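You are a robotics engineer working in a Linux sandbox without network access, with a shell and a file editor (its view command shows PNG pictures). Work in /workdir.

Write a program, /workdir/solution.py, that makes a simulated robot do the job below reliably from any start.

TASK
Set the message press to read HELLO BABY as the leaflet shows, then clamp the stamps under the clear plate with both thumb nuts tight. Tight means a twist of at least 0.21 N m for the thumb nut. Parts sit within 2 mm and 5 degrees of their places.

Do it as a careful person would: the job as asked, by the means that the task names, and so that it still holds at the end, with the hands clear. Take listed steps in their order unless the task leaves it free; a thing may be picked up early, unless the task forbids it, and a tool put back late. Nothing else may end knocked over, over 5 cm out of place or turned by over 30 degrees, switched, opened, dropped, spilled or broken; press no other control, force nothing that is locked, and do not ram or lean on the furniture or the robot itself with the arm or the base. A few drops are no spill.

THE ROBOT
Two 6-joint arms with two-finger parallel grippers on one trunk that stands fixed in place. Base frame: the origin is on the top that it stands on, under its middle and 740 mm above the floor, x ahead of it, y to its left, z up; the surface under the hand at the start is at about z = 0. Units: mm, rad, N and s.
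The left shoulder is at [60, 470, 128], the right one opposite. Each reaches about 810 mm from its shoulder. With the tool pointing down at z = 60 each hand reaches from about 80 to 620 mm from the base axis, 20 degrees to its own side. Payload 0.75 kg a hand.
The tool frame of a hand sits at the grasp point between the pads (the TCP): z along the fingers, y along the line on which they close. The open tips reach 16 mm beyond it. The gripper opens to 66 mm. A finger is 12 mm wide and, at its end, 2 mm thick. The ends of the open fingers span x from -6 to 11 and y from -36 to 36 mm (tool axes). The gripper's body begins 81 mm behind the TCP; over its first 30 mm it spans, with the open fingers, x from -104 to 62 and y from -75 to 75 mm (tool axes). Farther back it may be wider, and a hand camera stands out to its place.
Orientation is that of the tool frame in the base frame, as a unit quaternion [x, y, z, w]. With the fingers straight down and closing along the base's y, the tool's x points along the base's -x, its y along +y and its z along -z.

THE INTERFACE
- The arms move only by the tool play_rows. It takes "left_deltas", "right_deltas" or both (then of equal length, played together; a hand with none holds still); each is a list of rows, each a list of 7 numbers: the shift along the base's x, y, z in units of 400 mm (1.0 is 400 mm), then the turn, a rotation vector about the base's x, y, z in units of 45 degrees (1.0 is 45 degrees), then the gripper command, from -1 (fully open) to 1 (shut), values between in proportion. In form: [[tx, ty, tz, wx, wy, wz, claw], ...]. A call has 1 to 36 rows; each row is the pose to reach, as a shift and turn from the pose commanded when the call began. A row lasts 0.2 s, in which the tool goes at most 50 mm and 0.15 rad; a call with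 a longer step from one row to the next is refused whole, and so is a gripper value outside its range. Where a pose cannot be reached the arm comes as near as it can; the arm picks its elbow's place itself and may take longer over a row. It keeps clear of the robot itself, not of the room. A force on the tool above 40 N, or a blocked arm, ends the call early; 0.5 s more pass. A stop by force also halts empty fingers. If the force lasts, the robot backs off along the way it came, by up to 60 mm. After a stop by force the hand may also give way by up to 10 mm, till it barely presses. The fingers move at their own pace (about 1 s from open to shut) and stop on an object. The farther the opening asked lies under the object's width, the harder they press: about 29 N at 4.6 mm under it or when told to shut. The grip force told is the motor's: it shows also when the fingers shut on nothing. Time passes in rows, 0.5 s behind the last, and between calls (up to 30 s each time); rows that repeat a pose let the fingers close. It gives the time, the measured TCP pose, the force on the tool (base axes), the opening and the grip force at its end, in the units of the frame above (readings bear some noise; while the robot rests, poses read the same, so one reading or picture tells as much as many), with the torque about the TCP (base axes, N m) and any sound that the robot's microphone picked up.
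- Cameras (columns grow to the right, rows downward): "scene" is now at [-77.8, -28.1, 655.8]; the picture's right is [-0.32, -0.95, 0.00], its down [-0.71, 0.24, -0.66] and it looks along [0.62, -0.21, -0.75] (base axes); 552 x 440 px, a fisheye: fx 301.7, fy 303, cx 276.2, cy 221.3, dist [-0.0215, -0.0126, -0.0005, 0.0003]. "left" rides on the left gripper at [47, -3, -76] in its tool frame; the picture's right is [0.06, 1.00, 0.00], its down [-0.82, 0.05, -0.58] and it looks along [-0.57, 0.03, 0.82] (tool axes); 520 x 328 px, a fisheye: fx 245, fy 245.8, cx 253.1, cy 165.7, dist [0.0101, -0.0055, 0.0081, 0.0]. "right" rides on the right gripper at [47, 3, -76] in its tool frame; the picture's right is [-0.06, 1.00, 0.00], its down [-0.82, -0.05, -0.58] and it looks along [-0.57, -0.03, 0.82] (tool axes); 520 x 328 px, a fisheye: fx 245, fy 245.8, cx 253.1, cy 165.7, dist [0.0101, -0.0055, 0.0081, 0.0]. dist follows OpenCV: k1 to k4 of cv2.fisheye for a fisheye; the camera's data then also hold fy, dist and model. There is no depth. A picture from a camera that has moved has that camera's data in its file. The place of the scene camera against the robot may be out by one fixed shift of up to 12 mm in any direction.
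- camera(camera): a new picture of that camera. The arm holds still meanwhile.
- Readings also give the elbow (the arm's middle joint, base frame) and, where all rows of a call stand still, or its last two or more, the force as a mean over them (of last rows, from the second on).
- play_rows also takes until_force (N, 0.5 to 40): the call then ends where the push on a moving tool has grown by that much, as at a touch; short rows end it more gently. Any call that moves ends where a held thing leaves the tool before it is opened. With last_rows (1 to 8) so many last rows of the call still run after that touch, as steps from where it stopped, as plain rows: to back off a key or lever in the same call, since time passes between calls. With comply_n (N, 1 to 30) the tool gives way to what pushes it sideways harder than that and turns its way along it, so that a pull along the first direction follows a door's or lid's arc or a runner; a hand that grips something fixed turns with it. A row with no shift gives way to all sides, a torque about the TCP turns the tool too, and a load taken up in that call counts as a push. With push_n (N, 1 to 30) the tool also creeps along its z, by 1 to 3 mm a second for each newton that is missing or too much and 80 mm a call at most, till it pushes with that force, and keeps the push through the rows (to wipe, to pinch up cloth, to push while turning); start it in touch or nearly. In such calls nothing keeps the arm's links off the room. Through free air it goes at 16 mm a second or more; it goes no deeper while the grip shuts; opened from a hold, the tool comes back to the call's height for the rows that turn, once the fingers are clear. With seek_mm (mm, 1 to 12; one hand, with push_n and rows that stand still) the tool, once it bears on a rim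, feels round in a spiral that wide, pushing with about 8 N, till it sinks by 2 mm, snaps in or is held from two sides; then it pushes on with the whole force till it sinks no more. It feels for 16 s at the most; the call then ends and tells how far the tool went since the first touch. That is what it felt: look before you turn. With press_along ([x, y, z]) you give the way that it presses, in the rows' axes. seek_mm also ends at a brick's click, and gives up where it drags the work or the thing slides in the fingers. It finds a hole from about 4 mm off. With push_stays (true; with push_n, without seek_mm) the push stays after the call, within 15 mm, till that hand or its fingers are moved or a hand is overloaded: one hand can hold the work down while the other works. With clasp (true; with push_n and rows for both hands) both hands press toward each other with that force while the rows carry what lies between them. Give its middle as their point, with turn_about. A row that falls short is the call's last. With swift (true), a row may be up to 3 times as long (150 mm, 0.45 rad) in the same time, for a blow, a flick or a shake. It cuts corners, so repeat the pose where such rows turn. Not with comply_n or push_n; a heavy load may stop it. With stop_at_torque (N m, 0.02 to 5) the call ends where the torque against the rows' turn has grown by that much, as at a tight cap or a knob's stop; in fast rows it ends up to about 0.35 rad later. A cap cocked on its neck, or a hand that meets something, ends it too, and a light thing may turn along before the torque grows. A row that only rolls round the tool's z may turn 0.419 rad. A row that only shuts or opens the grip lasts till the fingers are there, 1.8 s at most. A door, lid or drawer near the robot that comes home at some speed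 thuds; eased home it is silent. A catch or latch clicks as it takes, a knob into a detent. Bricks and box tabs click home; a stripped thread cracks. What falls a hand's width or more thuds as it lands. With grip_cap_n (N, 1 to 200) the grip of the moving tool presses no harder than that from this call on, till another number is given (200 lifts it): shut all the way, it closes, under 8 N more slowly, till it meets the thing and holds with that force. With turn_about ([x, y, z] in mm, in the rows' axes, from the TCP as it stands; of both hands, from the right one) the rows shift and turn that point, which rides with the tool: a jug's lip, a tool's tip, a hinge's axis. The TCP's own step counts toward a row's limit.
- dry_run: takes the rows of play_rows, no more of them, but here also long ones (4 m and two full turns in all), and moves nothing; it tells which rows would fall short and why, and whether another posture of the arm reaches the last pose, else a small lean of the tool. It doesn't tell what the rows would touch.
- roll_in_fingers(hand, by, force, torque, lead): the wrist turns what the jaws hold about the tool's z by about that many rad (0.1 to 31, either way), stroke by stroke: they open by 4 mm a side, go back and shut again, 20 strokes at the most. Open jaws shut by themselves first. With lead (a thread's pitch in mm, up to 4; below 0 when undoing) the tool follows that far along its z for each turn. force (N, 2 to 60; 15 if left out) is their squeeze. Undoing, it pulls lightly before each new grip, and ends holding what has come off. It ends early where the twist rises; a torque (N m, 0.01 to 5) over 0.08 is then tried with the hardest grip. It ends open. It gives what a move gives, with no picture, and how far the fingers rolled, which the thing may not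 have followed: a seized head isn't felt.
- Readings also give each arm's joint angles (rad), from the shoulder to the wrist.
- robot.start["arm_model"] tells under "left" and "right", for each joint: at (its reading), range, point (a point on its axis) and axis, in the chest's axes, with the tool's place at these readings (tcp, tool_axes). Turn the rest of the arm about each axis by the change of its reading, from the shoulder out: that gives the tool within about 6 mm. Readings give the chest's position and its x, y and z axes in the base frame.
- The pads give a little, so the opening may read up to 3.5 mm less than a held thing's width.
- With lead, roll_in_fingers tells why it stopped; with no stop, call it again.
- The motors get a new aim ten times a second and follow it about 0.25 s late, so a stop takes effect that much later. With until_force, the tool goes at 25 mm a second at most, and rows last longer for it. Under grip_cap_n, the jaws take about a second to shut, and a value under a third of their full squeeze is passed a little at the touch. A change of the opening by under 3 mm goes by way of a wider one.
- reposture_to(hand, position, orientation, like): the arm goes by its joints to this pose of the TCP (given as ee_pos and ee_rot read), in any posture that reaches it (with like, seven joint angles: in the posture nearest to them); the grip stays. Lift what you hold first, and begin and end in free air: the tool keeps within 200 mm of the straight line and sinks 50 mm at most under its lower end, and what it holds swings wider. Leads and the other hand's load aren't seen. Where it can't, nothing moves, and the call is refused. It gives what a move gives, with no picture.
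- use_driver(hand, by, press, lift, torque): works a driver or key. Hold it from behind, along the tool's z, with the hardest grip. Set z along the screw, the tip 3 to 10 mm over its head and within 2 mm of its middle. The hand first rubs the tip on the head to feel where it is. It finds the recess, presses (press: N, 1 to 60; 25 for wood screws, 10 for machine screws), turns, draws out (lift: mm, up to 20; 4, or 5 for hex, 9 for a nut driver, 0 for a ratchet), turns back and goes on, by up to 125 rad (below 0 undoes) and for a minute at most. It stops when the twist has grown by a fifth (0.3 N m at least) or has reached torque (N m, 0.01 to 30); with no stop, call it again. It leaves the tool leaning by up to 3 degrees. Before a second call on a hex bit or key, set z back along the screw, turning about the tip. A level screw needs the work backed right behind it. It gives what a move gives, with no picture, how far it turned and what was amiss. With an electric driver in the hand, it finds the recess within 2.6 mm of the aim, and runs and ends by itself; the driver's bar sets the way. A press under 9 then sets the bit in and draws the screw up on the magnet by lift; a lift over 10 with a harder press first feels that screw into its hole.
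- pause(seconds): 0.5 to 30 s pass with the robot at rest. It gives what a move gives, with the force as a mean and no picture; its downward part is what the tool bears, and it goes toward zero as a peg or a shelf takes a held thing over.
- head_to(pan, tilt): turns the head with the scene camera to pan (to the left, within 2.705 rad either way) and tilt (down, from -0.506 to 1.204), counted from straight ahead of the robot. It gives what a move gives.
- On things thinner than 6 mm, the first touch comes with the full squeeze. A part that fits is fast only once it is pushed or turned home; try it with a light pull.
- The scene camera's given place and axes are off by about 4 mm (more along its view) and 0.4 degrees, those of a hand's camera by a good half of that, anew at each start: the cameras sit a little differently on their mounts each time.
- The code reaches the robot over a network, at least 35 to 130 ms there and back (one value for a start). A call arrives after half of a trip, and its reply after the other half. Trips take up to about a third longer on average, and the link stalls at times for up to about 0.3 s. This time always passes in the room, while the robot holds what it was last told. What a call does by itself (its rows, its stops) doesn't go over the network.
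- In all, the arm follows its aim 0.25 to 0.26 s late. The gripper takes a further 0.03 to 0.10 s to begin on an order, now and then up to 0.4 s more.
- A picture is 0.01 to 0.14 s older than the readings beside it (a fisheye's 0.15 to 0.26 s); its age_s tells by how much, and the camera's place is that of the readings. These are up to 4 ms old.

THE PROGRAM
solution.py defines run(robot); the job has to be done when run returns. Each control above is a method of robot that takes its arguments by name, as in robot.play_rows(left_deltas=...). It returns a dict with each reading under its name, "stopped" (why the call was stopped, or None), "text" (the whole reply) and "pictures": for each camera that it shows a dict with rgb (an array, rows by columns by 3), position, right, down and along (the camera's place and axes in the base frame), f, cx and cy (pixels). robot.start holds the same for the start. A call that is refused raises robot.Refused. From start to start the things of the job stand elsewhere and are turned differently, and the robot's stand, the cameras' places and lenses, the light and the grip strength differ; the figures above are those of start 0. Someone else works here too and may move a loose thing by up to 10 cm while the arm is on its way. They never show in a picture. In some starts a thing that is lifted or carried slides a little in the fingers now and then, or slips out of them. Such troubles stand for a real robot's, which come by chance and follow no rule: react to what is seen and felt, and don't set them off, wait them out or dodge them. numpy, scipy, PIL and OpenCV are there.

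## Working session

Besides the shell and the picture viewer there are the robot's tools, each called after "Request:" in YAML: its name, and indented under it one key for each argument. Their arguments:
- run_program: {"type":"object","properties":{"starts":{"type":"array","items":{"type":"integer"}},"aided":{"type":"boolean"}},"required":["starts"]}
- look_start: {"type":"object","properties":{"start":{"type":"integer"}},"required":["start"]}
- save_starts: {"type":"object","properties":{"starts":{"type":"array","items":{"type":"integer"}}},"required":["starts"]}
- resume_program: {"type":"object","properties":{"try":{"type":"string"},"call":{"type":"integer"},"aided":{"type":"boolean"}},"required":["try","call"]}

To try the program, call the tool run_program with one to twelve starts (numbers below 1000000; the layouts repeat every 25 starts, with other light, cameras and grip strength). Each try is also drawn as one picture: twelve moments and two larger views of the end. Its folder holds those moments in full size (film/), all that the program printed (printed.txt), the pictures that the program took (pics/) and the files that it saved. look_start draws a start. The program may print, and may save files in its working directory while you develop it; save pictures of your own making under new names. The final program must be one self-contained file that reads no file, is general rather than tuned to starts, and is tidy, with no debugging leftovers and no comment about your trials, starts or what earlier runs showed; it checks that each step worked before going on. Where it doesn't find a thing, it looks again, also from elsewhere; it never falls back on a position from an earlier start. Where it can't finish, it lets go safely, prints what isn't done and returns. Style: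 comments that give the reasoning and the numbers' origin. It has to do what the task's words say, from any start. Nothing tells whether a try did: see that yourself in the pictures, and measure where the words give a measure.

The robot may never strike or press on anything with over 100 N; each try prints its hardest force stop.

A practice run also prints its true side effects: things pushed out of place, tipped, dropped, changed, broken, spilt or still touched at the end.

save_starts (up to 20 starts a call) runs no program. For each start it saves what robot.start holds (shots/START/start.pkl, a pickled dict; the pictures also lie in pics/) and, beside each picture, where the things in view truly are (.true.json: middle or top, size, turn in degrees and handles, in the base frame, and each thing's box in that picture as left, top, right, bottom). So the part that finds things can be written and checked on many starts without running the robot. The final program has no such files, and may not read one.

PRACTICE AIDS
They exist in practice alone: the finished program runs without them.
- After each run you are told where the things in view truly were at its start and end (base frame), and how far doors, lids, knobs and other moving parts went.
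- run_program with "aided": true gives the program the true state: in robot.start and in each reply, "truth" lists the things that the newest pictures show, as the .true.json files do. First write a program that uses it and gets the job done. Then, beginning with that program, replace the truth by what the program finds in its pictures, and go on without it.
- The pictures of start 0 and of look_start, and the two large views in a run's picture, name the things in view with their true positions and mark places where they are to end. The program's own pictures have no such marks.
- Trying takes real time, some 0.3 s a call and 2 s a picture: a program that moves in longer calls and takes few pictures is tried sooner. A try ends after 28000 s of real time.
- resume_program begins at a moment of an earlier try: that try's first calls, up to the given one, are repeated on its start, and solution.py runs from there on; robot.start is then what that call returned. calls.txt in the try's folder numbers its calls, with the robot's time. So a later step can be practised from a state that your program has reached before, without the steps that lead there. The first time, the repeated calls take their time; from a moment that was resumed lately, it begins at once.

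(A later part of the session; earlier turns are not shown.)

```bash
cd /workdir && cat src/l_place.py src/k_plan.py
```

```text
# ------------------------------------------------------------------ keeping track of the table

class Workplace:
    """The arms, and what is known of the things. All poses lie on the scene camera's map."""

    def __init__(self, robot):
        self.robot = robot
        self.arms = [Arm(robot, name) for name in ("left", "right")]
        for arm in self.arms:
            seat_camera(arm)
        self.things, self.fixed, self.paper, self.trays = [], [], [], []
        self.press, self.lift, self.active, self.lost, self.fallen = None, 0.0, None, None, False

    @property
    def plate(self):
        return next((thing for thing in self.things if isinstance(thing, Plate)), None)

    def boxes(self, *without):
        return self.fixed + [b for thing in self.things if thing not in without for b in thing.boxes()]

    def space(self, arm):
        return Space(arm, self.boxes(arm.load), None if arm.load is None else apply(arm.held, arm.load.outline()))

    def park(self, arm):
        """Beside the table's middle, out of the scene camera's view of it and of the other arm's way."""
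        self.space(arm).travel(pose(arm.shoulder + (230, 0, 100)) @ hand_down(), FULL_OPENING)

    def use(self, arm):
        """One arm works at a time."""
        if self.active not in (None, arm):
            self.park(self.active)
        self.active = arm

    def overview(self, pan):
        self.use(None)
        self.robot.head_to(pan=pan, tilt=1.2 - abs(pan) / 4)
        view = View(self.robot.camera(camera="scene")["pictures"]["scene"])
        view.pose = raised(view.pose, self.lift)
        return view

    def prepare(self):
        for arm in self.arms:
            self.park(arm)
        self.find_fixtures()
        for arm in self.arms:
            self.use(arm)
            calibrate(arm, self.press, self.boxes())
        return True

    def take_inventory(self):
        self.inspect_all(SURE)
        # Things may have been moved meanwhile.
        self.take_stock(self.overview(0.0))
        self.inspect_all(SURE)
        return True

    def find_fixtures(self):
        for pan in (0.0, 0.45, -0.45):
            view = self.overview(pan)
            press = Survey(view).press()
            if press is not None:
                break
        else:
            raise Trouble("the press is not in view")
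        # The press's size in the picture tells the error of the camera's height.
        self.press, self.lift = flat(*press[:2, 3], 0, yaw_of(press)), -press[2, 3]
        view.pose = raised(view.pose, self.lift)
        survey = Survey(view)
        survey.cover(press_boxes(self.press) + robot_boxes(self.arms))
        self.trays, leaflet = survey.trays(), survey.leaflet()
        self.fixed = press_boxes(self.press) + self.trays
        if leaflet is not None:
            self.paper = [leaflet_box(leaflet, 1, 12)]
            self.fixed.append(leaflet_box(leaflet @ flat(-4, 0), 150, 8))
        self.take_stock(view)

    def take_stock(self, view, near=None):
        """Adds what the view shows and is not known yet. A hand's view counts only near the place looked at."""
        survey = Survey(view)
        # The grey of the press can pass for pink, so it is searched only from near, once a stamp or nut has fallen.
        survey.cover(self.paper + robot_boxes(self.arms) + [b for t in self.things if t.placed for b in t.boxes()]
                     + press_boxes(self.press) * (near is None or not self.fallen))
        for strength, kind, p in survey.small_things():
            reached = min(apart(p, pose(arm.shoulder)) for arm in self.arms) < 700 and -140 < p[0, 3] < 680
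            if reached and abs(p[1, 3]) < 600 and (near is None or apart(p, near) < 150) and all(
                    apart(p, thing.middle) > 20 for thing in self.things):
                self.things.append((Nut if kind == "nut" else Stamp)(raised(p, self.floor_at(p)), strength))
        if self.plate is None and (p := survey.plate()) is not None:
            self.things.append(Plate(p))
        note("stock", [(str(t), np.round(t.pose[:2, 3]).tolist(), round(t.strength, 3)) for t in self.things if not t.measured])  # DEV

    def floor_at(self, p):
        """About how high a thing stands there: on the plate, the deck or a pocket's rim, the base, or in a tray."""
        plate, press = self.plate.boxes() if self.plate and self.plate.placed else [], press_boxes(self.press)
        for floor, boxes, height, margin in ((40, plate, 36, 2), (16, press, 11, 0), (8, press, 4, 0),
                                             (4, self.trays, 6, -5)):
            if clearance(np.array([[*p[:2, 3], height]]), boxes) < margin:
                return floor
        return 0

    def measure(self, thing, view, reach):
        """The pose at which the view shows the thing, within reach of where it was known to be, or None."""
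        bottom = corners(moved(thing.pose, thing.body))[:, 2].min()
        p = thing.find(view, np.r_[thing.middle[:2, 3], bottom], reach)
        note("measure", thing, None if p is None else to_twist(inverse(thing.pose) @ p))  # DEV
        if p is None or any(t is not thing and t.placed and type(t) is type(thing) and
                            np.linalg.norm((t.middle - p @ thing.body[0][0])[:3, 3]) < 10 for t in self.things):
            return None
        # Away from the press, the arm's idea of its height is a few mm off; the floor tells better.
        floor = self.floor_at(p @ thing.body[0][0])
        level = resting(p, thing.body, floor)
        thing.pose, thing.measured = level if floor < 10 and abs(level[2, 3] - p[2, 3]) < 6 else p, True
        self.things = [t for t in self.things if t is thing or t.placed or apart(t.middle, thing.middle) > 16]
        return p

    def lose(self, thing, near):
        self.things, self.lost = [t for t in self.things if t is not thing], near

    def doubt(self, *places):
        """The loose things near these places are to be measured anew; what has not been made out is forgotten."""
        for thing in [t for t in self.things if not t.placed and min(apart(t.middle, p) for p in places) < 80]:
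            if not thing.measured:
                self.lose(thing, self.lost)
            thing.measured, thing.looks, thing.strength = False, 0, 1.0

    def look_at(self, target, depth, **ways):
        """A picture of the target from the nearer hand that has a place to take it from, or None."""
        for arm in sorted(self.arms, key=lambda a: apart(pose(target), pose(a.shoulder)) - 30 * (a is self.active)):
            p = self.space(arm).viewpoint(target, depth, **ways)
            if p is not None:
                self.use(arm)
                self.space(arm).travel(p, FULL_OPENING)
                return arm.look()
        return None

    def inspect(self, thing):
        """A close look; each further one is from another side."""
        ways = dict(yaws=[130 * thing.looks + d for d in (0, 40, -40)], leans=(20, 0, 35, -20)) if thing.looks else {}
        thing.looks += 1
        target = thing.middle[:3, 3]
        view = self.look_at(target, 120 if isinstance(thing, Plate) else 85, **ways)
        if view is None or self.measure(thing, view, 18) is not None:
            return
        # A nut that was half hidden looks as faint as a stamp.
        nut = Nut(thing.pose)
        if isinstance(thing, Stamp) and self.measure(nut, view, 18) is not None:
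            self.things.append(nut)
        elif thing.looks > 1 if isinstance(thing, Plate) else pink_middle(view, pose(target), 18, 0.04) is None:
            self.lose(thing, self.lost)

    def inspect_all(self, least):
        while todo := [t for t in self.things if not t.measured and t.looks < 3 and t.strength > least]:
            here = self.press if self.active is None else self.active.pose
            side = 0 if self.active is None else np.sign(self.active.shoulder[1])
            self.inspect(min(todo, key=lambda t: apart(t.pose, here) + 1000 * (t.pose[1, 3] * side < 0)))

    def look_round(self, near):
        view = self.look_at(near[:3, 3] * (1, 1, 0), 170)
        if view is None:
            return
        # Taking stock masks the placed things, and the plate or a nut may have fallen onto just those.
        self.take_stock(copy.copy(view), near)
        if self.plate is None and (p := find_fallen_plate(view, near)) is not None:
            self.things.append(Plate(p))
        for strength, kind, p in Survey(view).small_things(ON_PLATE):
            known = any(isinstance(thing, Nut) and apart(p, thing.pose) < 20 for thing in self.things)
            if kind == "nut" and not known and self.floor_at(p) > DECK:
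                self.things.append(Nut(raised(p, ON_PLATE + 5), strength))

    def searches(self):
        """Ever wider ways to look for what is missing; each gives how faint a patch is then worth a close look."""
        if self.lost is not None:
            near, self.lost = self.lost, None
            self.look_round(near)
        yield SURE
        for pan in (0.0, 0.6, -0.6):
            self.take_stock(self.overview(pan))
            yield SURE
        # The letter of a lying stamp was read at a slant, and may be another.
        for thing in self.things:
            if thing.lying:
                thing.letter, thing.doubted = None, True
        yield SURE
        self.fallen = True
        for x, y in [self.press[:2, 3], *((x, y) for y in (400, 200, 0, -200, -400) for x in (60, 260, 460))]:
            self.look_round(flat(x, y))
            yield SURE
        yield 0.0

    def provide(self, kind, letter):
        """The loose things of this kind and letter, or else the lying stamps that hide theirs.

        One that has fallen onto the press is in the way there, so it goes before all others.
        """
        for least in self.searches():
            self.inspect_all(least)
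            loose = [t for t in self.things
                     if isinstance(t, kind) and t.measured and not t.placed and t.letter in (letter, None)]
            if loose:
                return [t for t in loose if self.floor_at(t.middle) > 10] or [t for t in loose if t.letter] or loose
        return []


# ------------------------------------------------------------------ choosing the arm, the grasp and a place to regrasp

HOVER = 27.0        # from this far above a grasp the camera sees the thing between the fingers
RELAY_COST = 3.0    # putting down and regrasping: worse than a lean of 12 degrees, better than one of 25
SPOTS = [flat(x, y) for x in range(60, 481, 20) for y in range(-420, 421, 20)]

# One carry, to the thing's seat (final) or to a place on the table.
Move = collections.namedtuple("Move", "cost arm grasp opening end final")


def lean_cost(tool):
    """The hand's body meets the table at a lean of 57 degrees toward its camera, or of 41 away from it."""
    lean = math.acos(np.clip(-tool[2, 2], -1, 1)) / DEG
    return 0.5 * (lean / 12) ** 2 if lean < (56 if tool[2, 0] < 0 else 42) else np.inf


def effort(space, p, grasp):
    """(cost, opening of the fingers) to take or leave a thing at p with this grasp."""
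    tool, best = p @ grasp.tool, (np.inf, None)
    q = space.arm.joints_for(tool, 0.1) if lean_cost(tool) < np.inf else None
    above = None if q is None else space.arm.joints_for(raised(tool, HOVER), 0.07)
    if above is None:
        return best
    cost = lean_cost(tool) + 0.05 * abs(q[5]) + 4 * max(0, 0.6 + space.arm.link.crank - above[2])
    for play, drawback in ((15, 0), (10, 0.6), (7, 2)):
        room, body = space.gaps(q, grasp.width + play)
        if room > 1.5 and body > 5:
            best = min(best, (cost + drawback + max(0, 4.5 - room) + 0.1 * max(0, 30 - body), grasp.width + play))
        if room > 4.5:
            break
    return best


def cheapest(p, options, bound):
    """(cost, option) of the best of the options (cost so far, space, grasp), sorted by cost, at p."""
    best = (bound, None)
    for option in options:
        cost, space, grasp = option[:3]
        if cost + lean_cost(p @ grasp.tool) < best[0]:
            best = min(best, (cost + effort(space, p, grasp)[0], option), key=lambda found: found[0])
    return best


def stances(thing):
    """The ways in which a thing can rest on the table, upright first."""
    return [np.eye(4)] + [lying(np.eye(4), tip, thing.body) for tip in thing.tips]


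def free_spots(thing, boxes, stance, detour):
    """(cost, pose) of places on the table with room round the thing, the cheapest first."""
    outline = apply(stance, thing.outline())
    inner = np.abs(outline[:, :2]).max(axis=0).min()
    ranked = [(detour(spot) + 0.04 * max(0, 40 - room), spot) for spot in SPOTS
              if (room := clearance(apply(spot, [(0, 0, 5), (0, 0, 25)]), boxes) - inner) > 14]
    for cost, spot in sorted(ranked, key=lambda item: item[0]):
        for yaw in range(0, 360, 30):
            p = spot @ flat(0, 0, 0, yaw * DEG)
            if clearance(apply(p, outline), boxes) > 12:
                yield cost, p @ stance


def regrasp(thing, seat, stance, starts, ends, boxes, best):
    """A move that is cheaper than best, if there is one, to a spot where one of the ends can take the thing on."""
    least = [min((cost + lean_cost(stance @ grasp.tool) for cost, _, grasp, *_ in options), default=np.inf)
             for options in (starts, ends)]
    for cost, p in free_spots(thing, boxes, stance, lambda spot: 0.002 * (apart(spot, thing.pose) + apart(spot, seat))):
        cost += RELAY_COST
        if cost + least[0] + min(least[1], 40) >= best.cost - 0.3:
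            break
        # Where none can, the thing is at least brought nearer.
        cost += cheapest(p, ends, min(40 + 0.05 * apart(p, seat), best.cost - cost - least[0]))[0]
        first, option = cheapest(p, starts, best.cost - cost - 0.01)
        if option is not None:
            best = Move(cost + first, option[1].arm, option[2], option[3], p, False)
    return best


def plan(thing, seat, arms, boxes, active):
    """The first move of the cheapest way to bring a thing to its seat; its cost is infinite if there is none."""
    starts, ends, flips, best = [], [], [], Move(np.inf, *[None] * 5)
    for space, grasp in itertools.product([Space(arm, boxes) for arm in arms], thing.grasps):
        start, opening = effort(space, thing.pose, grasp)
        start += 0.5 * (space.arm is not active) + 12 * thing.failed[space.arm.name, id(grasp)]
        end, goal = min(((grasp.drawback + effort(space, p, grasp)[0], p) for p in thing.alike(seat)
                         if grasp.drawback < np.inf), key=lambda found: found[0], default=(np.inf, None))
        starts.append((start, space, grasp, opening))
        ends.append((end, space, grasp))
        flips.append((lean_cost(grasp.tool), space, grasp))
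        if start + end < best.cost:
            best = Move(start + end, space.arm, grasp, opening, goal, True)
    starts, ends, flips = (sorted((option for option in options if option[0] < np.inf), key=lambda option: option[0])
                           for options in (starts, ends, flips))
    boxes = boxes + robot_boxes(arms)
    best = regrasp(thing, seat, np.eye(4), starts, ends, boxes, best) if ends else best
    if best.cost == np.inf and thing.lying:
        # A thing that cannot be stood up from where it lies is first laid on a side in the open.
        for side in stances(thing)[1:]:
            best = regrasp(thing, seat, side, starts, flips, boxes, best)
    return best
```

```bash
cd /workdir && cat src/m_job.py; cat z_head.txt z_run.py; cat vw.py
```

```text
# ------------------------------------------------------------------ the job

MESSAGE = "HELLOBABY"       # the leaflet sets it in this order, the far row first, then the plate and the nuts
EMPTY = 15.0                # the narrowest thing is 21.5 mm wide
STROKE = 2.9                # the wrist rolls 3.05 rad either way
# The twist has to reach 0.21 N m. The wrist's friction varies by 0.05 N m, so the aim lies well above that;
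# weak fingers ride over the nut's lobes first, and then three tries with the lesser value have to do.
TIGHT, ENOUGH = 0.38, 0.27


class Job(Workplace):
    def sight_press(self, arm, view):
        """Where this view shows the press: for the last mm only that counts, not the arm's readings."""
        letters = [(t.placed, t.letter) for t in self.things if t.placed and t.letter]
        hiding = [b for t in self.things if t.placed and not t.letter for b in moved(t.pose, t.opaque)]
        if arm.load is not None:
            hiding += moved(view.pose @ inverse(arm.mount) @ arm.held, arm.load.opaque)
        guess = inverse(view.pose) @ self.press
        for reaches in ((6, 2, 2), (14, 6, 2, 2)):
            fit = view.fit(press_lines(inverse(guess)[:3, 3], letters), guess, spread(reaches[0] / 2.5, 0.015), reaches,
                           others=moved(inverse(view.pose), hiding))
            note("  press", fit.quality, fit.count, to_twist(inverse(guess) @ fit.pose))  # DEV
            if fit.quality > 0.5:
                return view.pose @ fit.pose
        raise Trouble(f"the {arm.name} hand's camera does not find the press")

    def sight_load(self, arm, view, may_turn=True):
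        """Where the load lies in the fingers. Between flat pads it can only slide along them and turn on them."""
        if arm.opening < EMPTY:
            raise Trouble(f"the {arm.load} has slipped out of the fingers")
        tool, turn, fits = view.pose @ inverse(arm.mount), np.kron(np.eye(2), arm.held[:3, :3]), []
        # It stayed, it slid, or it turned too; the freer a fit is, the better it has to do.
        for mm, rad, reaches, handicap in ((1.2, 0.015, (5, 2, 2), 0), (5, 0.015, (14, 6, 2, 2), 0.08),
                                           (5, 0.2, (14, 6, 2, 2), 0.2))[:2 + may_turn]:
            prior = turn.T @ spread((mm, 0.7, mm), (0.02, rad, 0.02)) @ turn
            p, quality = arm.load.fit(view, tool @ arm.held, prior, reaches)
            fits.append((quality - handicap, quality, inverse(tool) @ p))
        _, quality, held = max(fits, key=lambda fit: fit[0])
        note("  load", fits[0][1], quality, to_twist(inverse(arm.held) @ held), arm.opening, [round(f[1], 2) for f in fits])  # DEV
        if quality > 0.45:
            arm.held = held

    def pick(self, thing, move):
        """Takes the thing up. Gives False if the last look shows that it needs another plan."""
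        arm, grasp, letter, p = move.arm, move.grasp, thing.letter, thing.pose
        self.use(arm)
        self.space(arm).travel(raised(p @ grasp.tool, HOVER), move.opening)
        for _ in range(3):
            before, p = p, self.measure(thing, arm.look(), 14)
            if p is None:
                self.lose(thing, thing.pose)
                raise Trouble(f"the {thing} is no longer where it was")
            tool, off = p @ grasp.tool, to_twist(inverse(before @ grasp.tool) @ p @ grasp.tool)
            cost, opening = effort(Space(arm, self.boxes(thing)), thing.pose, grasp)
            if cost == np.inf or thing.letter != letter or np.linalg.norm(off[3:]) > 15 * DEG:
                return False
            if np.linalg.norm(off[:3]) < 4 and opening == arm.asked:
                break
            arm.go(raised(tool, HOVER), opening=opening)
        if arm.lower(tool) > 3.5:
            raise Trouble(f"the fingers met something above the {thing}")
        arm.grip(0)
        note("gripped", thing, arm.opening, arm.held_up)  # DEV
        if abs(arm.opening + 0.8 - grasp.width) > 2.5:
            raise Trouble(f"the fingers closed to {arm.opening} mm at the {thing}")
        arm.load, arm.held = thing, inverse(grasp.tool)
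        arm.go(raised(tool, HOVER))
        self.sight_load(arm, arm.look())
        return True

    def let_go(self, arm):
        """Opens by little, so that the fingers stay clear of the neighbours, and draws straight up."""
        if arm.load is not None:
            arm.load.pose, arm.load = arm.pose_at(arm.reading()) @ arm.held, None
        arm.grip(min(arm.opening + 9, FULL_OPENING) if arm.asked == 0 else arm.asked)
        up = arm.straight(arm.q, raised(arm.pose, 35)) or Space(arm, self.boxes()).aloft(arm.q)
        arm.follow([arm.q] + (up or [arm.q]))

    def put_down(self, arm, p):
        """Feels for the table in steps of 3 mm, about 8 N each, as its height is known only to a few mm."""
        self.space(arm).travel(raised(p @ inverse(arm.held), 20))
        self.sight_load(arm, arm.look())
        for depth in range(1, 14, 3):
            arm.go(raised(p @ inverse(arm.held), -depth), touching=True)
            note("  down", depth, arm.held_up)  # DEV
            if arm.held_up > 2.5 or arm.bears:
                break
        arm.go(raised(arm.pose, max(arm.held_up - 1.5, 0)), touching=True)
        self.let_go(arm)

    def push(self, arm, seat, tool):
        """Sends the tool there. Gives whether the load has passed the rim of its seat, and how far off it is."""
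        arm.go(tool, touching=True)
        view = arm.look()
        # Down here the load's lower edges blend with the deck, and they alone would tell a turn.
        self.sight_load(arm, view, may_turn=False)
        there = inverse(self.sight_press(arm, view)) @ view.pose @ inverse(arm.mount) @ arm.held
        note("insert", to_twist(inverse(seat) @ there), arm.held_up)  # DEV
        return apply(inverse(seat) @ there, arm.load.feet)[:, 2].max() < arm.load.entry - 2.1, (there - seat)[:3, 3]

    def insert(self, arm, seat):
        """Lowers the load into its seat (press frame), which takes it within about 1 mm.

        The soft arm lands some tenths of a mm off, anew each time, so a miss is lifted and tried again.
        """
        thing, random, offset = arm.load, np.random.default_rng(), np.zeros(3)
        self.space(arm).travel(raised(self.press @ seat @ inverse(arm.held), thing.entry + 13))
        for attempt in range(8):
            view = arm.look()
            self.sight_load(arm, view)
            if apply(seat @ inverse(arm.held), TIPS)[2] < DECK - 1:
                raise Trouble(f"the {thing} lies too deep in the fingers")
            goal = self.sight_press(arm, view) @ pose(offset) @ seat @ inverse(arm.held)
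            note("attempt", attempt, apply(seat @ inverse(arm.held), TIPS)[2] - DECK)  # DEV
            # A mm of command beyond the rim presses with 2.5 N. The arm may stop short, hence the further pushes.
            height = thing.entry - 4.2
            for count in range(4):
                inside, miss = self.push(arm, seat, raised(goal, height))
                if inside or count and arm.bears:
                    break
                height -= 2.8 + np.clip(miss[2] - thing.entry, 0, 3)
            # A load let go on the rim would tip, so a second picture has to agree.
            if inside and self.push(arm, seat, raised(goal, min(height, -0.5)))[0]:
                return
            offset = (0.5 * (offset - miss) + random.normal(0, 0.1 * attempt, 3)) * (1, 1, 0)
            arm.go(raised(goal, thing.entry + 13))
        raise Trouble(f"the {thing} does not go into its place")

    def start_thread(self, arm):
        """The thread takes only under a push. Without one, the joints' creep may lift the nut as the wrist rolls."""
        for _ in range(4):
            note("  bear", arm.reply[arm.name + "_ft_force"][2], arm.held_up)  # DEV
            if not arm.bears:
                arm.go(raised(arm.pose, -2), touching=True)
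        arm.roll(STROKE, 0.25, touching=True, stop_at_torque=0.3)
        note("  rolled", arm.reply[arm.name + "_ft_force"][2], arm.held_up)  # DEV

    def seated(self, thing, view):
        """Whether the view, if there is one, shows the thing in the place where it has been set."""
        p = None if view is None else thing.seated(view, self.sight_press(self.active, view) @ thing.seat(thing.placed))
        if p is not None:
            thing.pose, thing.measured = p, True
        return p is not None

    def confirm(self, thing, view=None):
        """Checks a placed thing. Unless this view or two of three close looks show it seated, it counts as loose."""
        if self.seated(thing, view):
            return True
        votes = collections.Counter()
        for turn in (0, 120, 240):
            if 2 not in votes.values():
                view = self.look_at(thing.middle[:3, 3], 75, yaws=[turn + d for d in (0, 50, -50)])
                votes[self.seated(thing, view)] += 1
        if votes[True] < 2:
            print(f"the {thing} is not seen in its place")
            thing.placed, thing.measured, thing.looks, self.lost = None, False, 0, thing.pose
            self.fallen |= thing is not self.plate
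        return votes[True] == 2

    def recover(self):
        """After a mishap: what is still held goes onto a free spot, and the hand draws up."""
        arm = self.active
        if arm is None:
            return
        thing = arm.load
        if thing is not None and thing.placed:
            arm.load = None
        elif thing is not None:
            arm.grip(0)
            if arm.opening < EMPTY:
                arm.load = None
                self.fallen |= thing is not self.plate
                self.lose(thing, arm.pose)
        if arm.load is not None:
            space, grasp = Space(arm, self.boxes(thing)), Grasp(inverse(arm.held), arm.opening, 0)
            boxes = self.boxes(thing) + robot_boxes(self.arms)
            for stance in stances(thing):
                for _, p in free_spots(thing, boxes, stance, lambda spot: 0.004 * apart(spot, arm.pose)):
                    if effort(space, p, grasp)[0] < 20:
                        return self.put_down(arm, p)
        self.let_go(arm)

    def bring(self, thing, move, at):
        """Carries out a move. Gives whether the thing is now seen in its place."""
        arm = move.arm
        note("MOVE", thing, thing.pose[:3, 3], move.arm.name, move.cost, move.opening, move.final, move.end[:2, 3])  # DEV
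        if not self.pick(thing, move):
            return False
        if not move.final:
            self.put_down(arm, move.end)
            return False
        self.insert(arm, inverse(self.press) @ move.end)
        thing.placed = at
        if isinstance(thing, Nut):
            self.start_thread(arm)
        self.let_go(arm)
        return self.confirm(thing, arm.look())

    def advance(self, kind, letter, at):
        """Brings a thing one move nearer to this place of the press. Gives it once it is there."""
        for thing in self.things:
            if thing.placed == at:
                return thing
        seat, things = self.press @ kind.seat(at), self.provide(kind, letter)
        if not things:
            raise Unfinished(f"no {kind.named(letter)} was found")
        for thing in things:
            # It may have dropped into its place, and a nut there must not be pulled at.
            if thing.letter == letter and np.abs(thing.offset(seat, thing.pose) / (4, 4, 3, 0.1, 0.1, 0.1)).max() < 1:
                thing.placed = at
                if self.confirm(thing):
                    return thing
        move, thing = min(((plan(t, seat, self.arms, self.boxes(t), self.active), t) for t in things),
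                          key=lambda found: found[0].cost)
        if move.cost == np.inf:
            self.lose(thing, thing.pose)
            self.doubt(thing.pose, seat)
            raise Trouble(f"the fingers find no room at the {thing}")
        try:
            return self.bring(thing, move, at) and thing
        except Trouble:
            thing.failed[move.arm.name, id(move.grasp)] += 1
            raise

    def persist(self, step, tries, failure):
        """Repeats a step till it gives a result, with the hand set free after each mishap."""
        for _ in range(tries):
            checkpoint(self)  # DEV
            try:
                if result := step():
                    return result
            except (Trouble, self.robot.Refused) as trouble:
                print(trouble)
                note("TROUBLE", trouble)  # DEV
                with contextlib.suppress(Trouble, self.robot.Refused):
                    self.recover()
        raise Unfinished(failure)

    def set_part(self, kind, letter, at):
        step = functools.partial(self.advance, kind, letter, at)
        return self.persist(step, 25, f"the {kind.named(letter)} is not in its place")

    def set_message(self):
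        stamps = [self.set_part(Stamp, letter, at) for letter, at in zip(MESSAGE, POCKETS)]
        # With the rows along the hand's x, the fingers hide none of them.
        view = self.look_at(apply(self.press, DECK * UP), 90, yaws=yaw_of(self.press) / DEG + np.array([90, 270]))
        return all([self.confirm(stamp, view) for stamp in stamps])

    def wound_back(self, arm, p):
        """Of the eight grasps of a nut at p, the one that leaves the wrist the longest stroke."""
        tools = [p @ grasp.tool for grasp in Nut.grasps if not grasp.drawback]
        reached = [(arm.link.hand * q[5], tool) for tool in tools if (q := arm.joints_for(tool)) is not None]
        if not reached:
            raise Trouble(f"the {arm.name} arm does not reach the nut")
        return min(reached, key=lambda found: found[0])[1]

    def grip_nut(self, arm, nut):
        """Takes the nut on its stud from just above it. Gives how high it still stands over the plate."""
        view = arm.look()
        press, p = self.sight_press(arm, view), self.measure(nut, view, 8)
        there = None if p is None else inverse(press) @ p
        if there is None or apart(there, flat(*nut.placed)) > 2.5:
            self.confirm(nut)
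            raise Trouble("the nut is not seen on its stud")
        tool = self.wound_back(arm, press @ flat(*there[:3, 3], yaw_of(there)))
        arm.lower(tool)
        arm.grip(0)
        note("regrip", there[:3, 3], tilt_of(there) / DEG, yaw_of(there) / DEG % 45, arm.opening, arm.rolled, arm.held_up)  # DEV
        if abs(arm.opening - 26) > 3:
            raise Trouble(f"the fingers closed to {arm.opening} mm at the nut")
        return there[2, 3] - ON_PLATE

    def turn_nut(self, arm, gap):
        """One stroke. Gives the greatest twist that the nut has withstood in it.

        The thread advances 1 mm a turn, and the gap may be overrated by 1.5 mm; from there on the wrist goes in steps.
        Once the nut bears, its twist grows by 0.8 N m a radian.
        """
        gripped, first, most = arm.opening, arm.rolled, 0.0
        if gap > 1.6:
            arm.roll(min(arm.rolled + (gap - 1.5) * math.tau, STROKE), 0.25, touching=True, stop_at_torque=0.3)
            arm.idle.append(arm.twist)
        while arm.rolled < STROKE - 0.05 and most < TIGHT and (most < 0.12 or arm.opening < gripped + 0.9):
            step = 0.04 if gap == -1 and arm.rolled < first + 0.15 else 0.4 if most < 0.12 and gap > -1 else 0.1
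            arm.roll(min(arm.rolled + step, STROKE), 0.1, touching=True)
            twist = arm.twist - np.median(arm.idle)
            note("  twist", arm.rolled, arm.twist, twist, arm.opening)  # DEV
            if twist < 0.1 and most < 0.2:
                arm.idle.append(arm.twist)
            most = max(most, twist)
        return most

    def tighten(self, at):
        """Turns the nut on this stud till it is tight. Gives the twist that it withstands."""
        nut, twists = self.set_part(Nut, None, at), []
        arm = min(self.arms, key=lambda a: apart(nut.pose, pose(a.shoulder)))
        self.use(arm)
        self.space(arm).travel(raised(self.wound_back(arm, self.press @ flat(*at, nut.pose[2, 3])), HOVER), 44)
        for _ in range(16):
            gap = self.grip_nut(arm, nut)
            # Should the stroke be stopped, the next one goes in small steps.
            bore, nut.bears = nut.bears, True
            twists.append(self.turn_nut(arm, -1 if bore else gap))
            nut.bears = twists[-1] > 0.2
            arm.grip(44)
            # A rolling wrist lets the other joints creep, so the readings say nothing about the command here.
            arm.go(raised(arm.pose, HOVER), touching=True)
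            if twists[-1] > TIGHT or sum(twist > ENOUGH for twist in twists) >= 3:
                return max(twists)
            arm.roll(-2.55, 0.4, touching=True)
        raise Trouble("the nut does not get tight")

    def work(self):
        self.persist(self.prepare, 4, "the press could not be made out")
        self.persist(self.take_inventory, 8, "the things on the table could not be made out")
        self.persist(self.set_message, 3, "the message does not read right")
        self.set_part(Plate, None, (0, 0))
        # One nut may ease the other, so each is tried a second time.
        for at in STUDS + STUDS[::-1]:
            twist = self.persist(functools.partial(self.tighten, at), 4, "a nut is not tight")
            print(f"the nut at y = {at[1]} withstands {twist:.2f} N m")

    def leave(self):
        """Lets go of what is still held, and parks the hands."""
        if self.active is not None and self.active.load is not None:
            self.recover()
        self.use(None)
        return True
"""Sets the message press to HELLO BABY and clamps the stamps with the clear plate and both thumb nuts.

The scene camera gives a rough map of the table. Each arm then learns its own errors from pictures of the press,
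and every grasp and every insertion is aimed by fitting outline models to a fresh picture of the hand's camera.
"""


def run(robot):
    job = Job(robot)
    try:
        job.work()
        print("The press reads HELLO BABY, and both nuts are tight.")
    except Exception as reason:
        print(f"Not done: {reason}. The steps after that one are not done either.")
    with contextlib.suppress(Unfinished):
        job.persist(job.leave, 3, "the hand is not parked")
"""dev: rebuild the Views of a run"""
import os; os.environ['OMP_NUM_THREADS']='1'
from core import *; import core,pickle,sys
from mont import mont
np.set_printoptions(linewidth=220,suppress=True,precision=2)
core.note=lambda *a:None
class Fake:
    def __init__(s,st): s.start=st
class Run:
    def __init__(s,d):
        s.L=pickle.load(open(f'runs/{d}/log.pkl','rb'));s.D=pickle.load(open(f'runs/{d}/views.pkl','rb'));s.press=s.D['press'];s.n=len(s.D['views'])
    def arm(s,i):
        d=s.D['views'][i];a=Arm(Fake(s.L[0][2]),d['arm']);a.mount,a.q,a.base,a.errors=d['mount'],d['q'],d['base'],d['errors'];return a
    def view(s,i):
        d=s.D['views'][i];v=View(s.L[d['call']][2]['pictures'][d['arm']]);v.pose=d['pose'];s.arm(i).mask_fingers(v,d['opening']);return v
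    def truth(s):
        T={}
        for n,k,r in s.L:
            for t in r.get('truth',[]): T[(t['name'],tuple(t['centre']))]=t
        return list(T.values())
def draw(v,samples_list=(),crop=None,s=1,label=None):
    im=np.clip(v.rgb[...,::-1],0,255).astype(np.uint8);x0=y0=0
    if crop is not None:
        c,r=crop;x0,y0=int(c[0])-r,int(c[1])-r;im=cv2.copyMakeBorder(im,400,400,400,400,0)[y0+400:y0+400+2*r,x0+400:x0+400+2*r]
    im=cv2.resize(im,None,fx=s,fy=s,interpolation=cv2.INTER_CUBIC)
    for pts,col in samples_list:
        for u in v.project(pts[:,:3]): cv2.circle(im,(int((u[0]-x0+.5)*s),int((u[1]-y0+.5)*s)),1,col,-1)
    if label: cv2.putText(im,label,(3,14),0,.45,(0,0,255),1)
    return im
if __name__=='__main__':
    R=Run(sys.argv[1]);sc=float(sys.argv[2]);cols=int(sys.argv[3])
    mont([draw(R.view(int(i)),s=sc,label=i) for i in sys.argv[4:]],'v/a.png',1,cols)
```

```bash
cd /workdir && cat src/f_survey.py; cat x_nutdrop.py; cat an74.py; cat an72.py; ls runs | tail -30
```

```text
# ------------------------------------------------------------------ the table, from the scene camera

CELL = 2.0                                  # mm a cell of the map; the picture resolves about as much
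MAP = np.stack(np.meshgrid(np.arange(-200, 760, CELL), np.arange(-660, 660, CELL), indexing="ij"), axis=-1)
SURE = 0.035                                # a patch this pink is most likely a stamp; fainter ones are mostly glare


def tints(rgb, table):
    """Lightness, teal, pink and blue against the table's colour, as log ratios: free of light and colour cast."""
    red, green, blue = np.moveaxis(np.log((rgb + 8) / (table + 8)), -1, 0)
    return (red + green + blue) / 3, green - red, red + blue - 2 * green, blue - red


def matches(layer, parts, yaw):
    """The layer's weighted means over groups of rectangles (x0, x1, y0, y1), laid at each cell with this yaw."""
    reach = max(math.hypot(max(map(abs, r[:2])), max(map(abs, r[2:]))) for _, group in parts for r in group)
    steps = np.arange(-int(reach / CELL) - 1, int(reach / CELL) + 2) * CELL
    x, y = np.moveaxis(np.stack(np.meshgrid(steps, steps, indexing="ij"), axis=-1) @ rot((0, 0, yaw))[:2, :2], -1, 0)
    kernel = np.zeros(x.shape, np.float32)
    for weight, group in parts:
        inside = np.any([(x > x0) & (x < x1) & (y > y0) & (y < y1) for x0, x1, y0, y1 in group], axis=0)
        kernel += weight * inside / inside.sum()
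    return cv2.filter2D(layer.astype(np.float32), -1, kernel, borderType=cv2.BORDER_CONSTANT)


def best_match(layer, parts, yaws, bonus=0.0):
    """The best score of a pattern, and its pose."""
    best = (-np.inf, None)
    for yaw in np.asarray(yaws) * DEG:
        scores = matches(layer, parts, yaw) + bonus
        cell = np.unravel_index(scores.argmax(), scores.shape)
        best = max(best, (scores[cell], flat(*MAP[cell], 0, yaw)), key=lambda found: found[0])
    return best


def mirrored(*rectangles):
    return [(*sorted((a * x0, a * x1)), *sorted((b * y0, b * y1)))
            for x0, x1, y0, y1 in rectangles for a in (1, -1) for b in (1, -1)]


class Survey:
    """What one picture shows, read off maps of the table from straight above."""

    def __init__(self, view):
        self.view = view
        middle = (np.abs(MAP[..., 0] - 230) < 300) & (np.abs(MAP[..., 1]) < 450)
        pixels = self.pixels(0)
        self.table = np.median(view.sample(view.rgb, pixels)[middle & view.shows(pixels)], axis=0)

    def pixels(self, height):
        return self.view.pixels(np.dstack([MAP, np.full(MAP.shape[:2], float(height))]))

    def maps(self, height):
        pixels = self.pixels(height)
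        shown = self.view.shows(pixels)
        return [layer * shown for layer in tints(self.view.sample(self.view.rgb, pixels), self.table)]

    def teal(self, height):
        light, teal, _, _ = self.maps(height)
        return np.clip((teal - 0.08) / 0.1, 0, 1) * (light > -0.7)

    def cover(self, boxes):
        """From here on, what these boxes hide in the picture is left out."""
        mask = np.zeros(self.view.grey.shape, np.uint8)
        shares = np.array(list(itertools.product((-1, 1), np.linspace(-1, 1, 5), np.linspace(-1, 1, 5))))
        for middle, half in boxes:
            outline = self.view.pixels(apply(middle, shares * half))
            cv2.fillConvexPoly(mask, cv2.convexHull(outline.round().astype(np.int32)), 1)
        self.view.covered = self.view.covered | (mask > 0)

    def press(self):
        """The press, by the four teal brackets round its grey deck."""
        parts = ((1, mirrored((44, 55, 76, 112), (24, 55, 100, 112))),
                 (-1, mirrored((0, 41, 0, 97), (0, 60, 0, 70), (0, 18, 0, 118))))
        score, p = best_match(self.teal(20), parts, range(-45, 46, 3))
        if score < 0.25:
            return None
        guess = inverse(self.view.pose) @ p
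        fit = self.view.fit(press_lines(inverse(guess)[:3, 3]), guess, spread((3, 3, 8), (1e-4, 1e-4, 0.03)), (2, 2, 2))
        return self.view.pose @ fit.pose

    def trays(self):
        """The trays are the large teal patches: 104 x 148 mm, less their pockets."""
        count, labels, stats, _ = cv2.connectedComponentsWithStats((self.teal(12) > 0.5).astype(np.uint8))
        found = []
        for label in range(1, count):
            if 7000 < stats[label, cv2.CC_STAT_AREA] * CELL ** 2 < 30000:
                middle, size, angle = cv2.minAreaRect(MAP[labels == label].astype(np.float32))
                found.append(box(flat(*middle, 0, angle * DEG), (-size[0] / 2, -size[1] / 2, 0),
                                 (size[0] / 2, size[1] / 2, 12)))
        return found

    def leaflet(self):
        """The leaflet's lower edge: a step to lighter and bluer paper, 420 mm long, with print behind it."""
        light, _, _, blue = self.maps(0)
        # Dark places, as the parked hands, are no paper.
        usable = ndimage.minimum_filter(self.view.shows(self.pixels(0)) & (light > -0.8), 7, mode="constant")
        step = sum(np.clip((np.roll(layer, -3, axis=0) - np.roll(layer, 3, axis=0)) / 0.05, -1, 1) / 2
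                   for layer in (light, blue))
        grain = np.clip(np.abs(light - cv2.GaussianBlur(light, (0, 0), 3)) / 0.04 - 0.3, 0, 1)
        printed = matches(grain * usable, ((1, [(30, 110, -170, 170)]), (-1, [(-40, -15, -170, 170)])), 0)
        parts = ((1, [(-4, 4, -210, 210)]), (-0.5, [(-4, 4, -294, -214), (-4, 4, 214, 294)]))
        score, p = best_match(step * usable, parts, np.arange(-30, 30.1, 1.5), np.minimum(printed, 0.4))
        return p if score > 0.95 else None

    def plate(self):
        """On the table the plate looks dark, with a teal knob in its middle."""
        dark = np.clip((-self.maps(2)[0] - 0.2) / 0.3, 0, 1)
        knob = matches(self.teal(28), ((1, [(-9, 9, -9, 9)]),), 0)
        parts = ((1, mirrored((0, 38, 30, 98))), (-1, mirrored((42, 54, 0, 110), (0, 54, 102, 114))))
        score, p = best_match(dark, parts, range(0, 180, 4), 0.5 * knob)
        return p if score > 0.9 else None

    def small_things(self, floor=0):
        """(strength, kind, pose) of each pink patch: a nut is vivid, a stamp faint but for its letter."""
        light, _, pink, _ = self.maps(floor + 17)
        pink = cv2.GaussianBlur(pink * (light > -0.9), (0, 0), 0.8)
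        vivid = cv2.GaussianBlur(np.clip(pink, 0, 0.6), (0, 0), 3)
        faint = np.clip(pink, 0, 0.2)
        # Whatever is wider than 60 mm is light or floor, not a thing.
        faint -= cv2.morphologyEx(cv2.GaussianBlur(faint, (0, 0), 2), cv2.MORPH_OPEN, np.ones((30, 30), np.uint8))
        faint = cv2.GaussianBlur(faint, (0, 0), 3.5)
        found = []
        for kind, layer, least, width in (("nut", vivid, 0.33, 26), ("stamp", faint, 0.02, 22)):
            peaks = (layer == ndimage.maximum_filter(layer, 9)) & (layer > least)
            for strength, place in sorted(zip(layer[peaks], map(tuple, MAP[peaks])), reverse=True):
                if all(apart(flat(*place), p) > width for _, _, p in found):
                    found.append((float(strength), kind, flat(*place)))
        return found


def run(robot):
    """dev: no stamps; drops the nuts from a moving or a tilted hand, to practise the recovery"""
    R,_,save=devrun.install(globals(),robot);job=None
    rng=np.random.default_rng();state=dict(n=0)
    travel=Space.travel
    def travel2(self,p,opening=None):
        arm=self.arm;t=arm.load
        if isinstance(t,Nut) and state['n']>0 and (goal:=arm.joints_for(p,0.02)) is not None:
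            state['n']-=1
            leg=self.route(goal,arm.opening)[0];k=max(1,int(len(leg)*rng.uniform(0.3,0.9)));w=arm.opening
            mode=rng.choice(['moving','tilted','tilted','tilted'])
            if mode=='tilted':
                arm.follow([arm.q]+leg[:k])
                for _ in range(20):
                    a=rng.uniform(0,6.28);q=pose(arm.pose[:3,3]*(1,1,0)+(0,0,rng.uniform(90,130)),rot(np.array([math.cos(a),math.sin(a),0])*rng.uniform(35,65)*DEG)@arm.pose[:3,:3])
                    way=arm.straight(arm.q,q)
                    if way and min(min(self.gaps(x,w+12)) for x in way)>5: arm.follow([arm.q]+way);break
                arm.grip(w+12);arm.grip(w+12)
            else:
                arm.follow([arm.q]+leg[:max(1,k//2)])
                with contextlib.suppress(Trouble): arm.follow([arm.q]+leg[max(1,k//2)-1:],opening=w+12)
            note("DROPPED",t,arm.pose[:3,3],arm.reply.get('sound'));print("(dropped",t,mode,np.round(arm.pose[:3,3]),")")
            arm.grip(0);arm.lose_track()
            raise Trouble("the arm was stopped: the held thing left")
        return travel(self,p,opening)
    Space.travel=travel2
    try:
        job=devrun.restore(globals(),R)
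        try:
            if job is None:
                job=Job(R);job.persist(job.prepare,4,"press");job.persist(job.take_inventory,8,"things")
            job.set_part(Plate,None,(0,0))
            for at in STUDS:
                state['n']=0 if R.first else 1
                job.set_part(Nut,None,at);print("nut set",at)
            print("DONE")
        except Unfinished as reason:
            print("not done:",reason)
        job.leave()
    finally: save(job)
from vw import *
import time
log=[]
core.note=lambda *a:log.append(a)
ims=[]
for d,vs,place in (('039_start32',(56,58,59,62,65,69),(168,-206,0)),('039_start31',(51,54,57,60,64,70,73),(361,-77,8)),('039_start31',(51,54,60),(361,-77,0)),('039_start31',(51,54,60),(361,-77,16)),('039_start27',range(52,61),(283,-59,0)),('039_start27',(75,77,79),(232,-198,0)),('039_start29',(51,52,53,54,56,57,58),(131,-267,0))):
    R=Run(d)
    for i in vs:
        v=R.view(i);log.clear();t=time.time();p=find_nut(v,np.array(place,float),14)
        print(d,i,round(time.time()-t,1),np.round(log[0][1:],2) if log else None,None if p is None else ((p@DISC[0][0])[:3,3],p[:3,2],round(brass_shown(v,p),2)))
        if p is not None:
            l=inverse(v.pose)@p
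            ims.append(draw(v,[(placed(l,nut_lines(inverse(l)[:3,3])),(0,255,0))],crop=(v.pixels((p@DISC[0][0])[:3,3]),45),s=2,label=f'{i}'))
mont(ims,'v/a.png',1,8)
from vw import *
import re,glob,time
log=[]
core.note=lambda *a:log.append(a)
def old(view,place,reach):
    middle=pink_middle(view,place+12*UP,reach,0.3)
    if middle is None: return None,0
    return max((fit_round(view,flat(*middle[:2],place[2],yaw*DEG),nut_lines,spread(3,(0.015,0.015,0.15)),(8,4,2,2)) for yaw in (0,15,30)),key=lambda f:f[1])
S=[]
for d in sorted(glob.glob('runs/02[568]_*'))[int(sys.argv[1])::2]:
    try: R=Run(d[5:])
    except Exception as e: continue
    vs=sorted({int(m[1]) for l in open(d+'/notes.txt') if (m:=re.search(r' v(\d+) t\d+\] (measure nut \[|seated\? nut)',l))})
    for i in vs:
        v=R.view(i)
        pink=cv2.GaussianBlur(np.clip(tints(v.rgb,v.ground)[2],0,.8)*~v.covered,(0,0),7)
        yy,xx=np.indices(pink.shape);pink=pink*np.exp(-((xx-253)**2+(yy-140)**2)/2/150**2)
        r,c=np.unravel_index(pink.argmax(),pink.shape)
        (p0,q0),z=max(((old(v,np.r_[v.on_level(np.array([c,r],float),z+12)[:2],z],14),z) for z in (0,42)),key=lambda f:f[0][1])
        if p0 is None: print(d,i,'none');continue
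        log.clear();p=find_nut(v,np.r_[p0[:2,3],z],14)
        off=None if p is None else to_twist(inverse(p0)@p)
        S.append(log[0][1])
        if p is None or log[0][3]>6 or np.abs(off[:3]).max()>1 or tilt_of(p)>4*DEG: print(d,i,z,round(q0,2),np.round(log[0][1:],2),off,flush=True)
print(len(S),np.percentile(S,[0,1,5,50]))
031_start153
031_start154
031_start155
031_start156
031_start157
032_start148
033_start148
034_start148
035_start140
036_start143
037_start141
038_start141
039_start25
039_start26
039_start27
039_start28
039_start29
039_start30
039_start31
039_start32
040_start31
040_start32
040_start33
040_start34
040_start35
040_start36
040_start37
040_start38
040_start39
040_start40
```

```bash
cd /workdir && for s in 32 36 40; do echo == $s; grep -nE "DROPPED|measure|tipped|  nut|stock|TROUBLE" runs/040_start$s/notes.txt | tail -32 | cut -c1-230; done
```

```text
== 32
221:[c269 v91 t494] measure stamp None
222:[c269 v91 t494] measure nut None
225:[c272 v92 t498] measure stamp None
226:[c272 v92 t498] measure nut None
227:[c274 v93 t506] measure stamp None
228:[c274 v93 t506] measure nut None
229:[c276 v94 t509] measure stamp None
230:[c276 v94 t509] measure nut None
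231:[c278 v95 t511] measure stamp None
232:[c278 v95 t511] measure nut None
233:[c281 v96 t515] measure stamp None
234:[c281 v96 t515] measure nut None
235:[c285 v97 t532] measure stamp None
236:[c285 v97 t532] measure nut None
239:[c288 v98 t537] measure stamp None
240:[c288 v98 t537] measure nut None
241:[c291 v99 t550] measure stamp None
242:[c291 v99 t550] measure nut None
243:[c293 v100 t552] measure stamp None
244:[c293 v100 t552] measure nut None
245:[c295 v101 t554] measure stamp None
246:[c295 v101 t554] measure nut None
247:[c297 v102 t556] measure stamp None
248:[c297 v102 t556] measure nut None
249:[c299 v103 t558] measure stamp None
250:[c299 v103 t558] measure nut None
251:[c301 v104 t560] measure stamp None
252:[c301 v104 t560] measure nut None
255:[c303 v105 t563] measure stamp None
256:[c303 v105 t563] measure nut None
259:[c305 v106 t565] measure stamp None
260:[c305 v106 t565] measure nut None
== 36
153:[c192 v59 t448] stock [('stamp', [676.0, -362.0], 0.021), ('stamp', [254.0, -10.0], 0.027), ('stamp', [208.0, -78.0], 0.023), ('stamp', [674.0, 190.0], 0.025), ('stamp', [250.0, 32.0], 0.029), ('stamp', [140.0, 68.0], 0.022), 
154:[c194 v60 t451] stock [('stamp', [676.0, -362.0], 0.021), ('stamp', [254.0, -10.0], 0.027), ('stamp', [208.0, -78.0], 0.023), ('stamp', [674.0, 190.0], 0.025), ('stamp', [250.0, 32.0], 0.029), ('stamp', [140.0, 68.0], 0.022), 
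155:[c196 v61 t454] stock [('stamp', [676.0, -362.0], 0.021), ('stamp', [254.0, -10.0], 0.027), ('stamp', [208.0, -78.0], 0.023), ('stamp', [674.0, 190.0], 0.025), ('stamp', [250.0, 32.0], 0.029), ('stamp', [140.0, 68.0], 0.022), 
156:[c199 v62 t464] stock [('stamp', [676.0, -362.0], 0.021), ('stamp', [254.0, -10.0], 0.027), ('stamp', [208.0, -78.0], 0.023), ('stamp', [674.0, 190.0], 0.025), ('stamp', [250.0, 32.0], 0.029), ('stamp', [140.0, 68.0], 0.022), 
157:[c201 v63 t467] stock [('stamp', [676.0, -362.0], 0.021), ('stamp', [254.0, -10.0], 0.027), ('stamp', [208.0, -78.0], 0.023), ('stamp', [674.0, 190.0], 0.025), ('stamp', [250.0, 32.0], 0.029), ('stamp', [140.0, 68.0], 0.022), 
158:[c203 v64 t471] stock [('stamp', [676.0, -362.0], 0.021), ('stamp', [254.0, -10.0], 0.027), ('stamp', [208.0, -78.0], 0.023), ('stamp', [674.0, 190.0], 0.025), ('stamp', [250.0, 32.0], 0.029), ('stamp', [140.0, 68.0], 0.022), 
159:[c205 v65 t475] stock [('stamp', [676.0, -362.0], 0.021), ('stamp', [254.0, -10.0], 0.027), ('stamp', [208.0, -78.0], 0.023), ('stamp', [674.0, 190.0], 0.025), ('stamp', [250.0, 32.0], 0.029), ('stamp', [140.0, 68.0], 0.022), 
160:[c208 v66 t480] measure stamp None
161:[c208 v66 t480] measure nut None
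162:[c210 v67 t486] stock [('stamp', [676.0, -362.0], 0.021), ('stamp', [254.0, -10.0], 0.027), ('stamp', [208.0, -78.0], 0.023), ('stamp', [674.0, 190.0], 0.025), ('stamp', [250.0, 32.0], 0.029), ('stamp', [140.0, 68.0], 0.022), 
163:[c212 v68 t489] stock [('stamp', [676.0, -362.0], 0.021), ('stamp', [254.0, -10.0], 0.027), ('stamp', [208.0, -78.0], 0.023), ('stamp', [674.0, 190.0], 0.025), ('stamp', [250.0, 32.0], 0.029), ('stamp', [140.0, 68.0], 0.022), 
166:[c214 v69 t494] measure stamp None
167:[c214 v69 t494] measure nut None
170:[c216 v70 t496] measure stamp None
171:[c216 v70 t496] measure nut None
174:[c218 v71 t498] measure stamp None
175:[c218 v71 t498] measure nut None
178:[c220 v72 t500] measure stamp None
179:[c220 v72 t500] measure nut None
182:[c223 v73 t508] measure stamp None
183:[c223 v73 t508] measure nut None
184:[c225 v74 t511] measure stamp None
185:[c225 v74 t511] measure nut None
186:[c227 v75 t512] measure stamp None
187:[c227 v75 t512] measure nut None
190:[c229 v76 t515] measure stamp None
191:[c229 v76 t515] measure nut None
192:[c231 v77 t517]   tipped [(0.4, None, [-1.0, -0.0, 0.0]), (0.38, None, [-1.0, -0.0, 0.0]), (0.36, None, [-1.0, -0.0, 0.0]), (0.33, None, [-0.0, 1.0, 0.0])]
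193:[c231 v77 t517] measure stamp None
194:[c231 v77 t517] measure nut None
195:[c234 v78 t524] measure stamp None
196:[c234 v78 t524] measure nut None
== 40
203:[c234 v79 t466] measure stamp None
204:[c234 v79 t466] measure nut None
205:[c237 v80 t470] measure stamp None
206:[c237 v80 t470] measure nut None
207:[c241 v81 t483] measure stamp None
208:[c241 v81 t483] measure nut None
209:[c243 v82 t485] measure stamp None
210:[c243 v82 t485] measure nut None
211:[c245 v83 t487] measure stamp None
212:[c245 v83 t487] measure nut None
213:[c248 v84 t497] measure stamp None
214:[c248 v84 t497] measure nut None
215:[c250 v85 t499] measure stamp None
216:[c250 v85 t499] measure nut None
217:[c252 v86 t501] measure stamp None
218:[c252 v86 t501] measure nut None
219:[c254 v87 t503] measure stamp None
220:[c254 v87 t503] measure nut None
221:[c256 v88 t505] measure stamp None
222:[c256 v88 t505] measure nut None
223:[c258 v89 t507] measure stamp None
224:[c258 v89 t507] measure nut None
225:[c260 v90 t508] measure stamp None
226:[c260 v90 t508] measure nut None
227:[c262 v91 t511] measure stamp None
228:[c262 v91 t511] measure nut None
229:[c264 v92 t513] measure stamp None
230:[c264 v92 t513] measure nut None
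231:[c266 v93 t514] measure stamp None
232:[c266 v93 t514] measure nut None
233:[c268 v94 t517] measure stamp None
234:[c268 v94 t517] measure nut None
```

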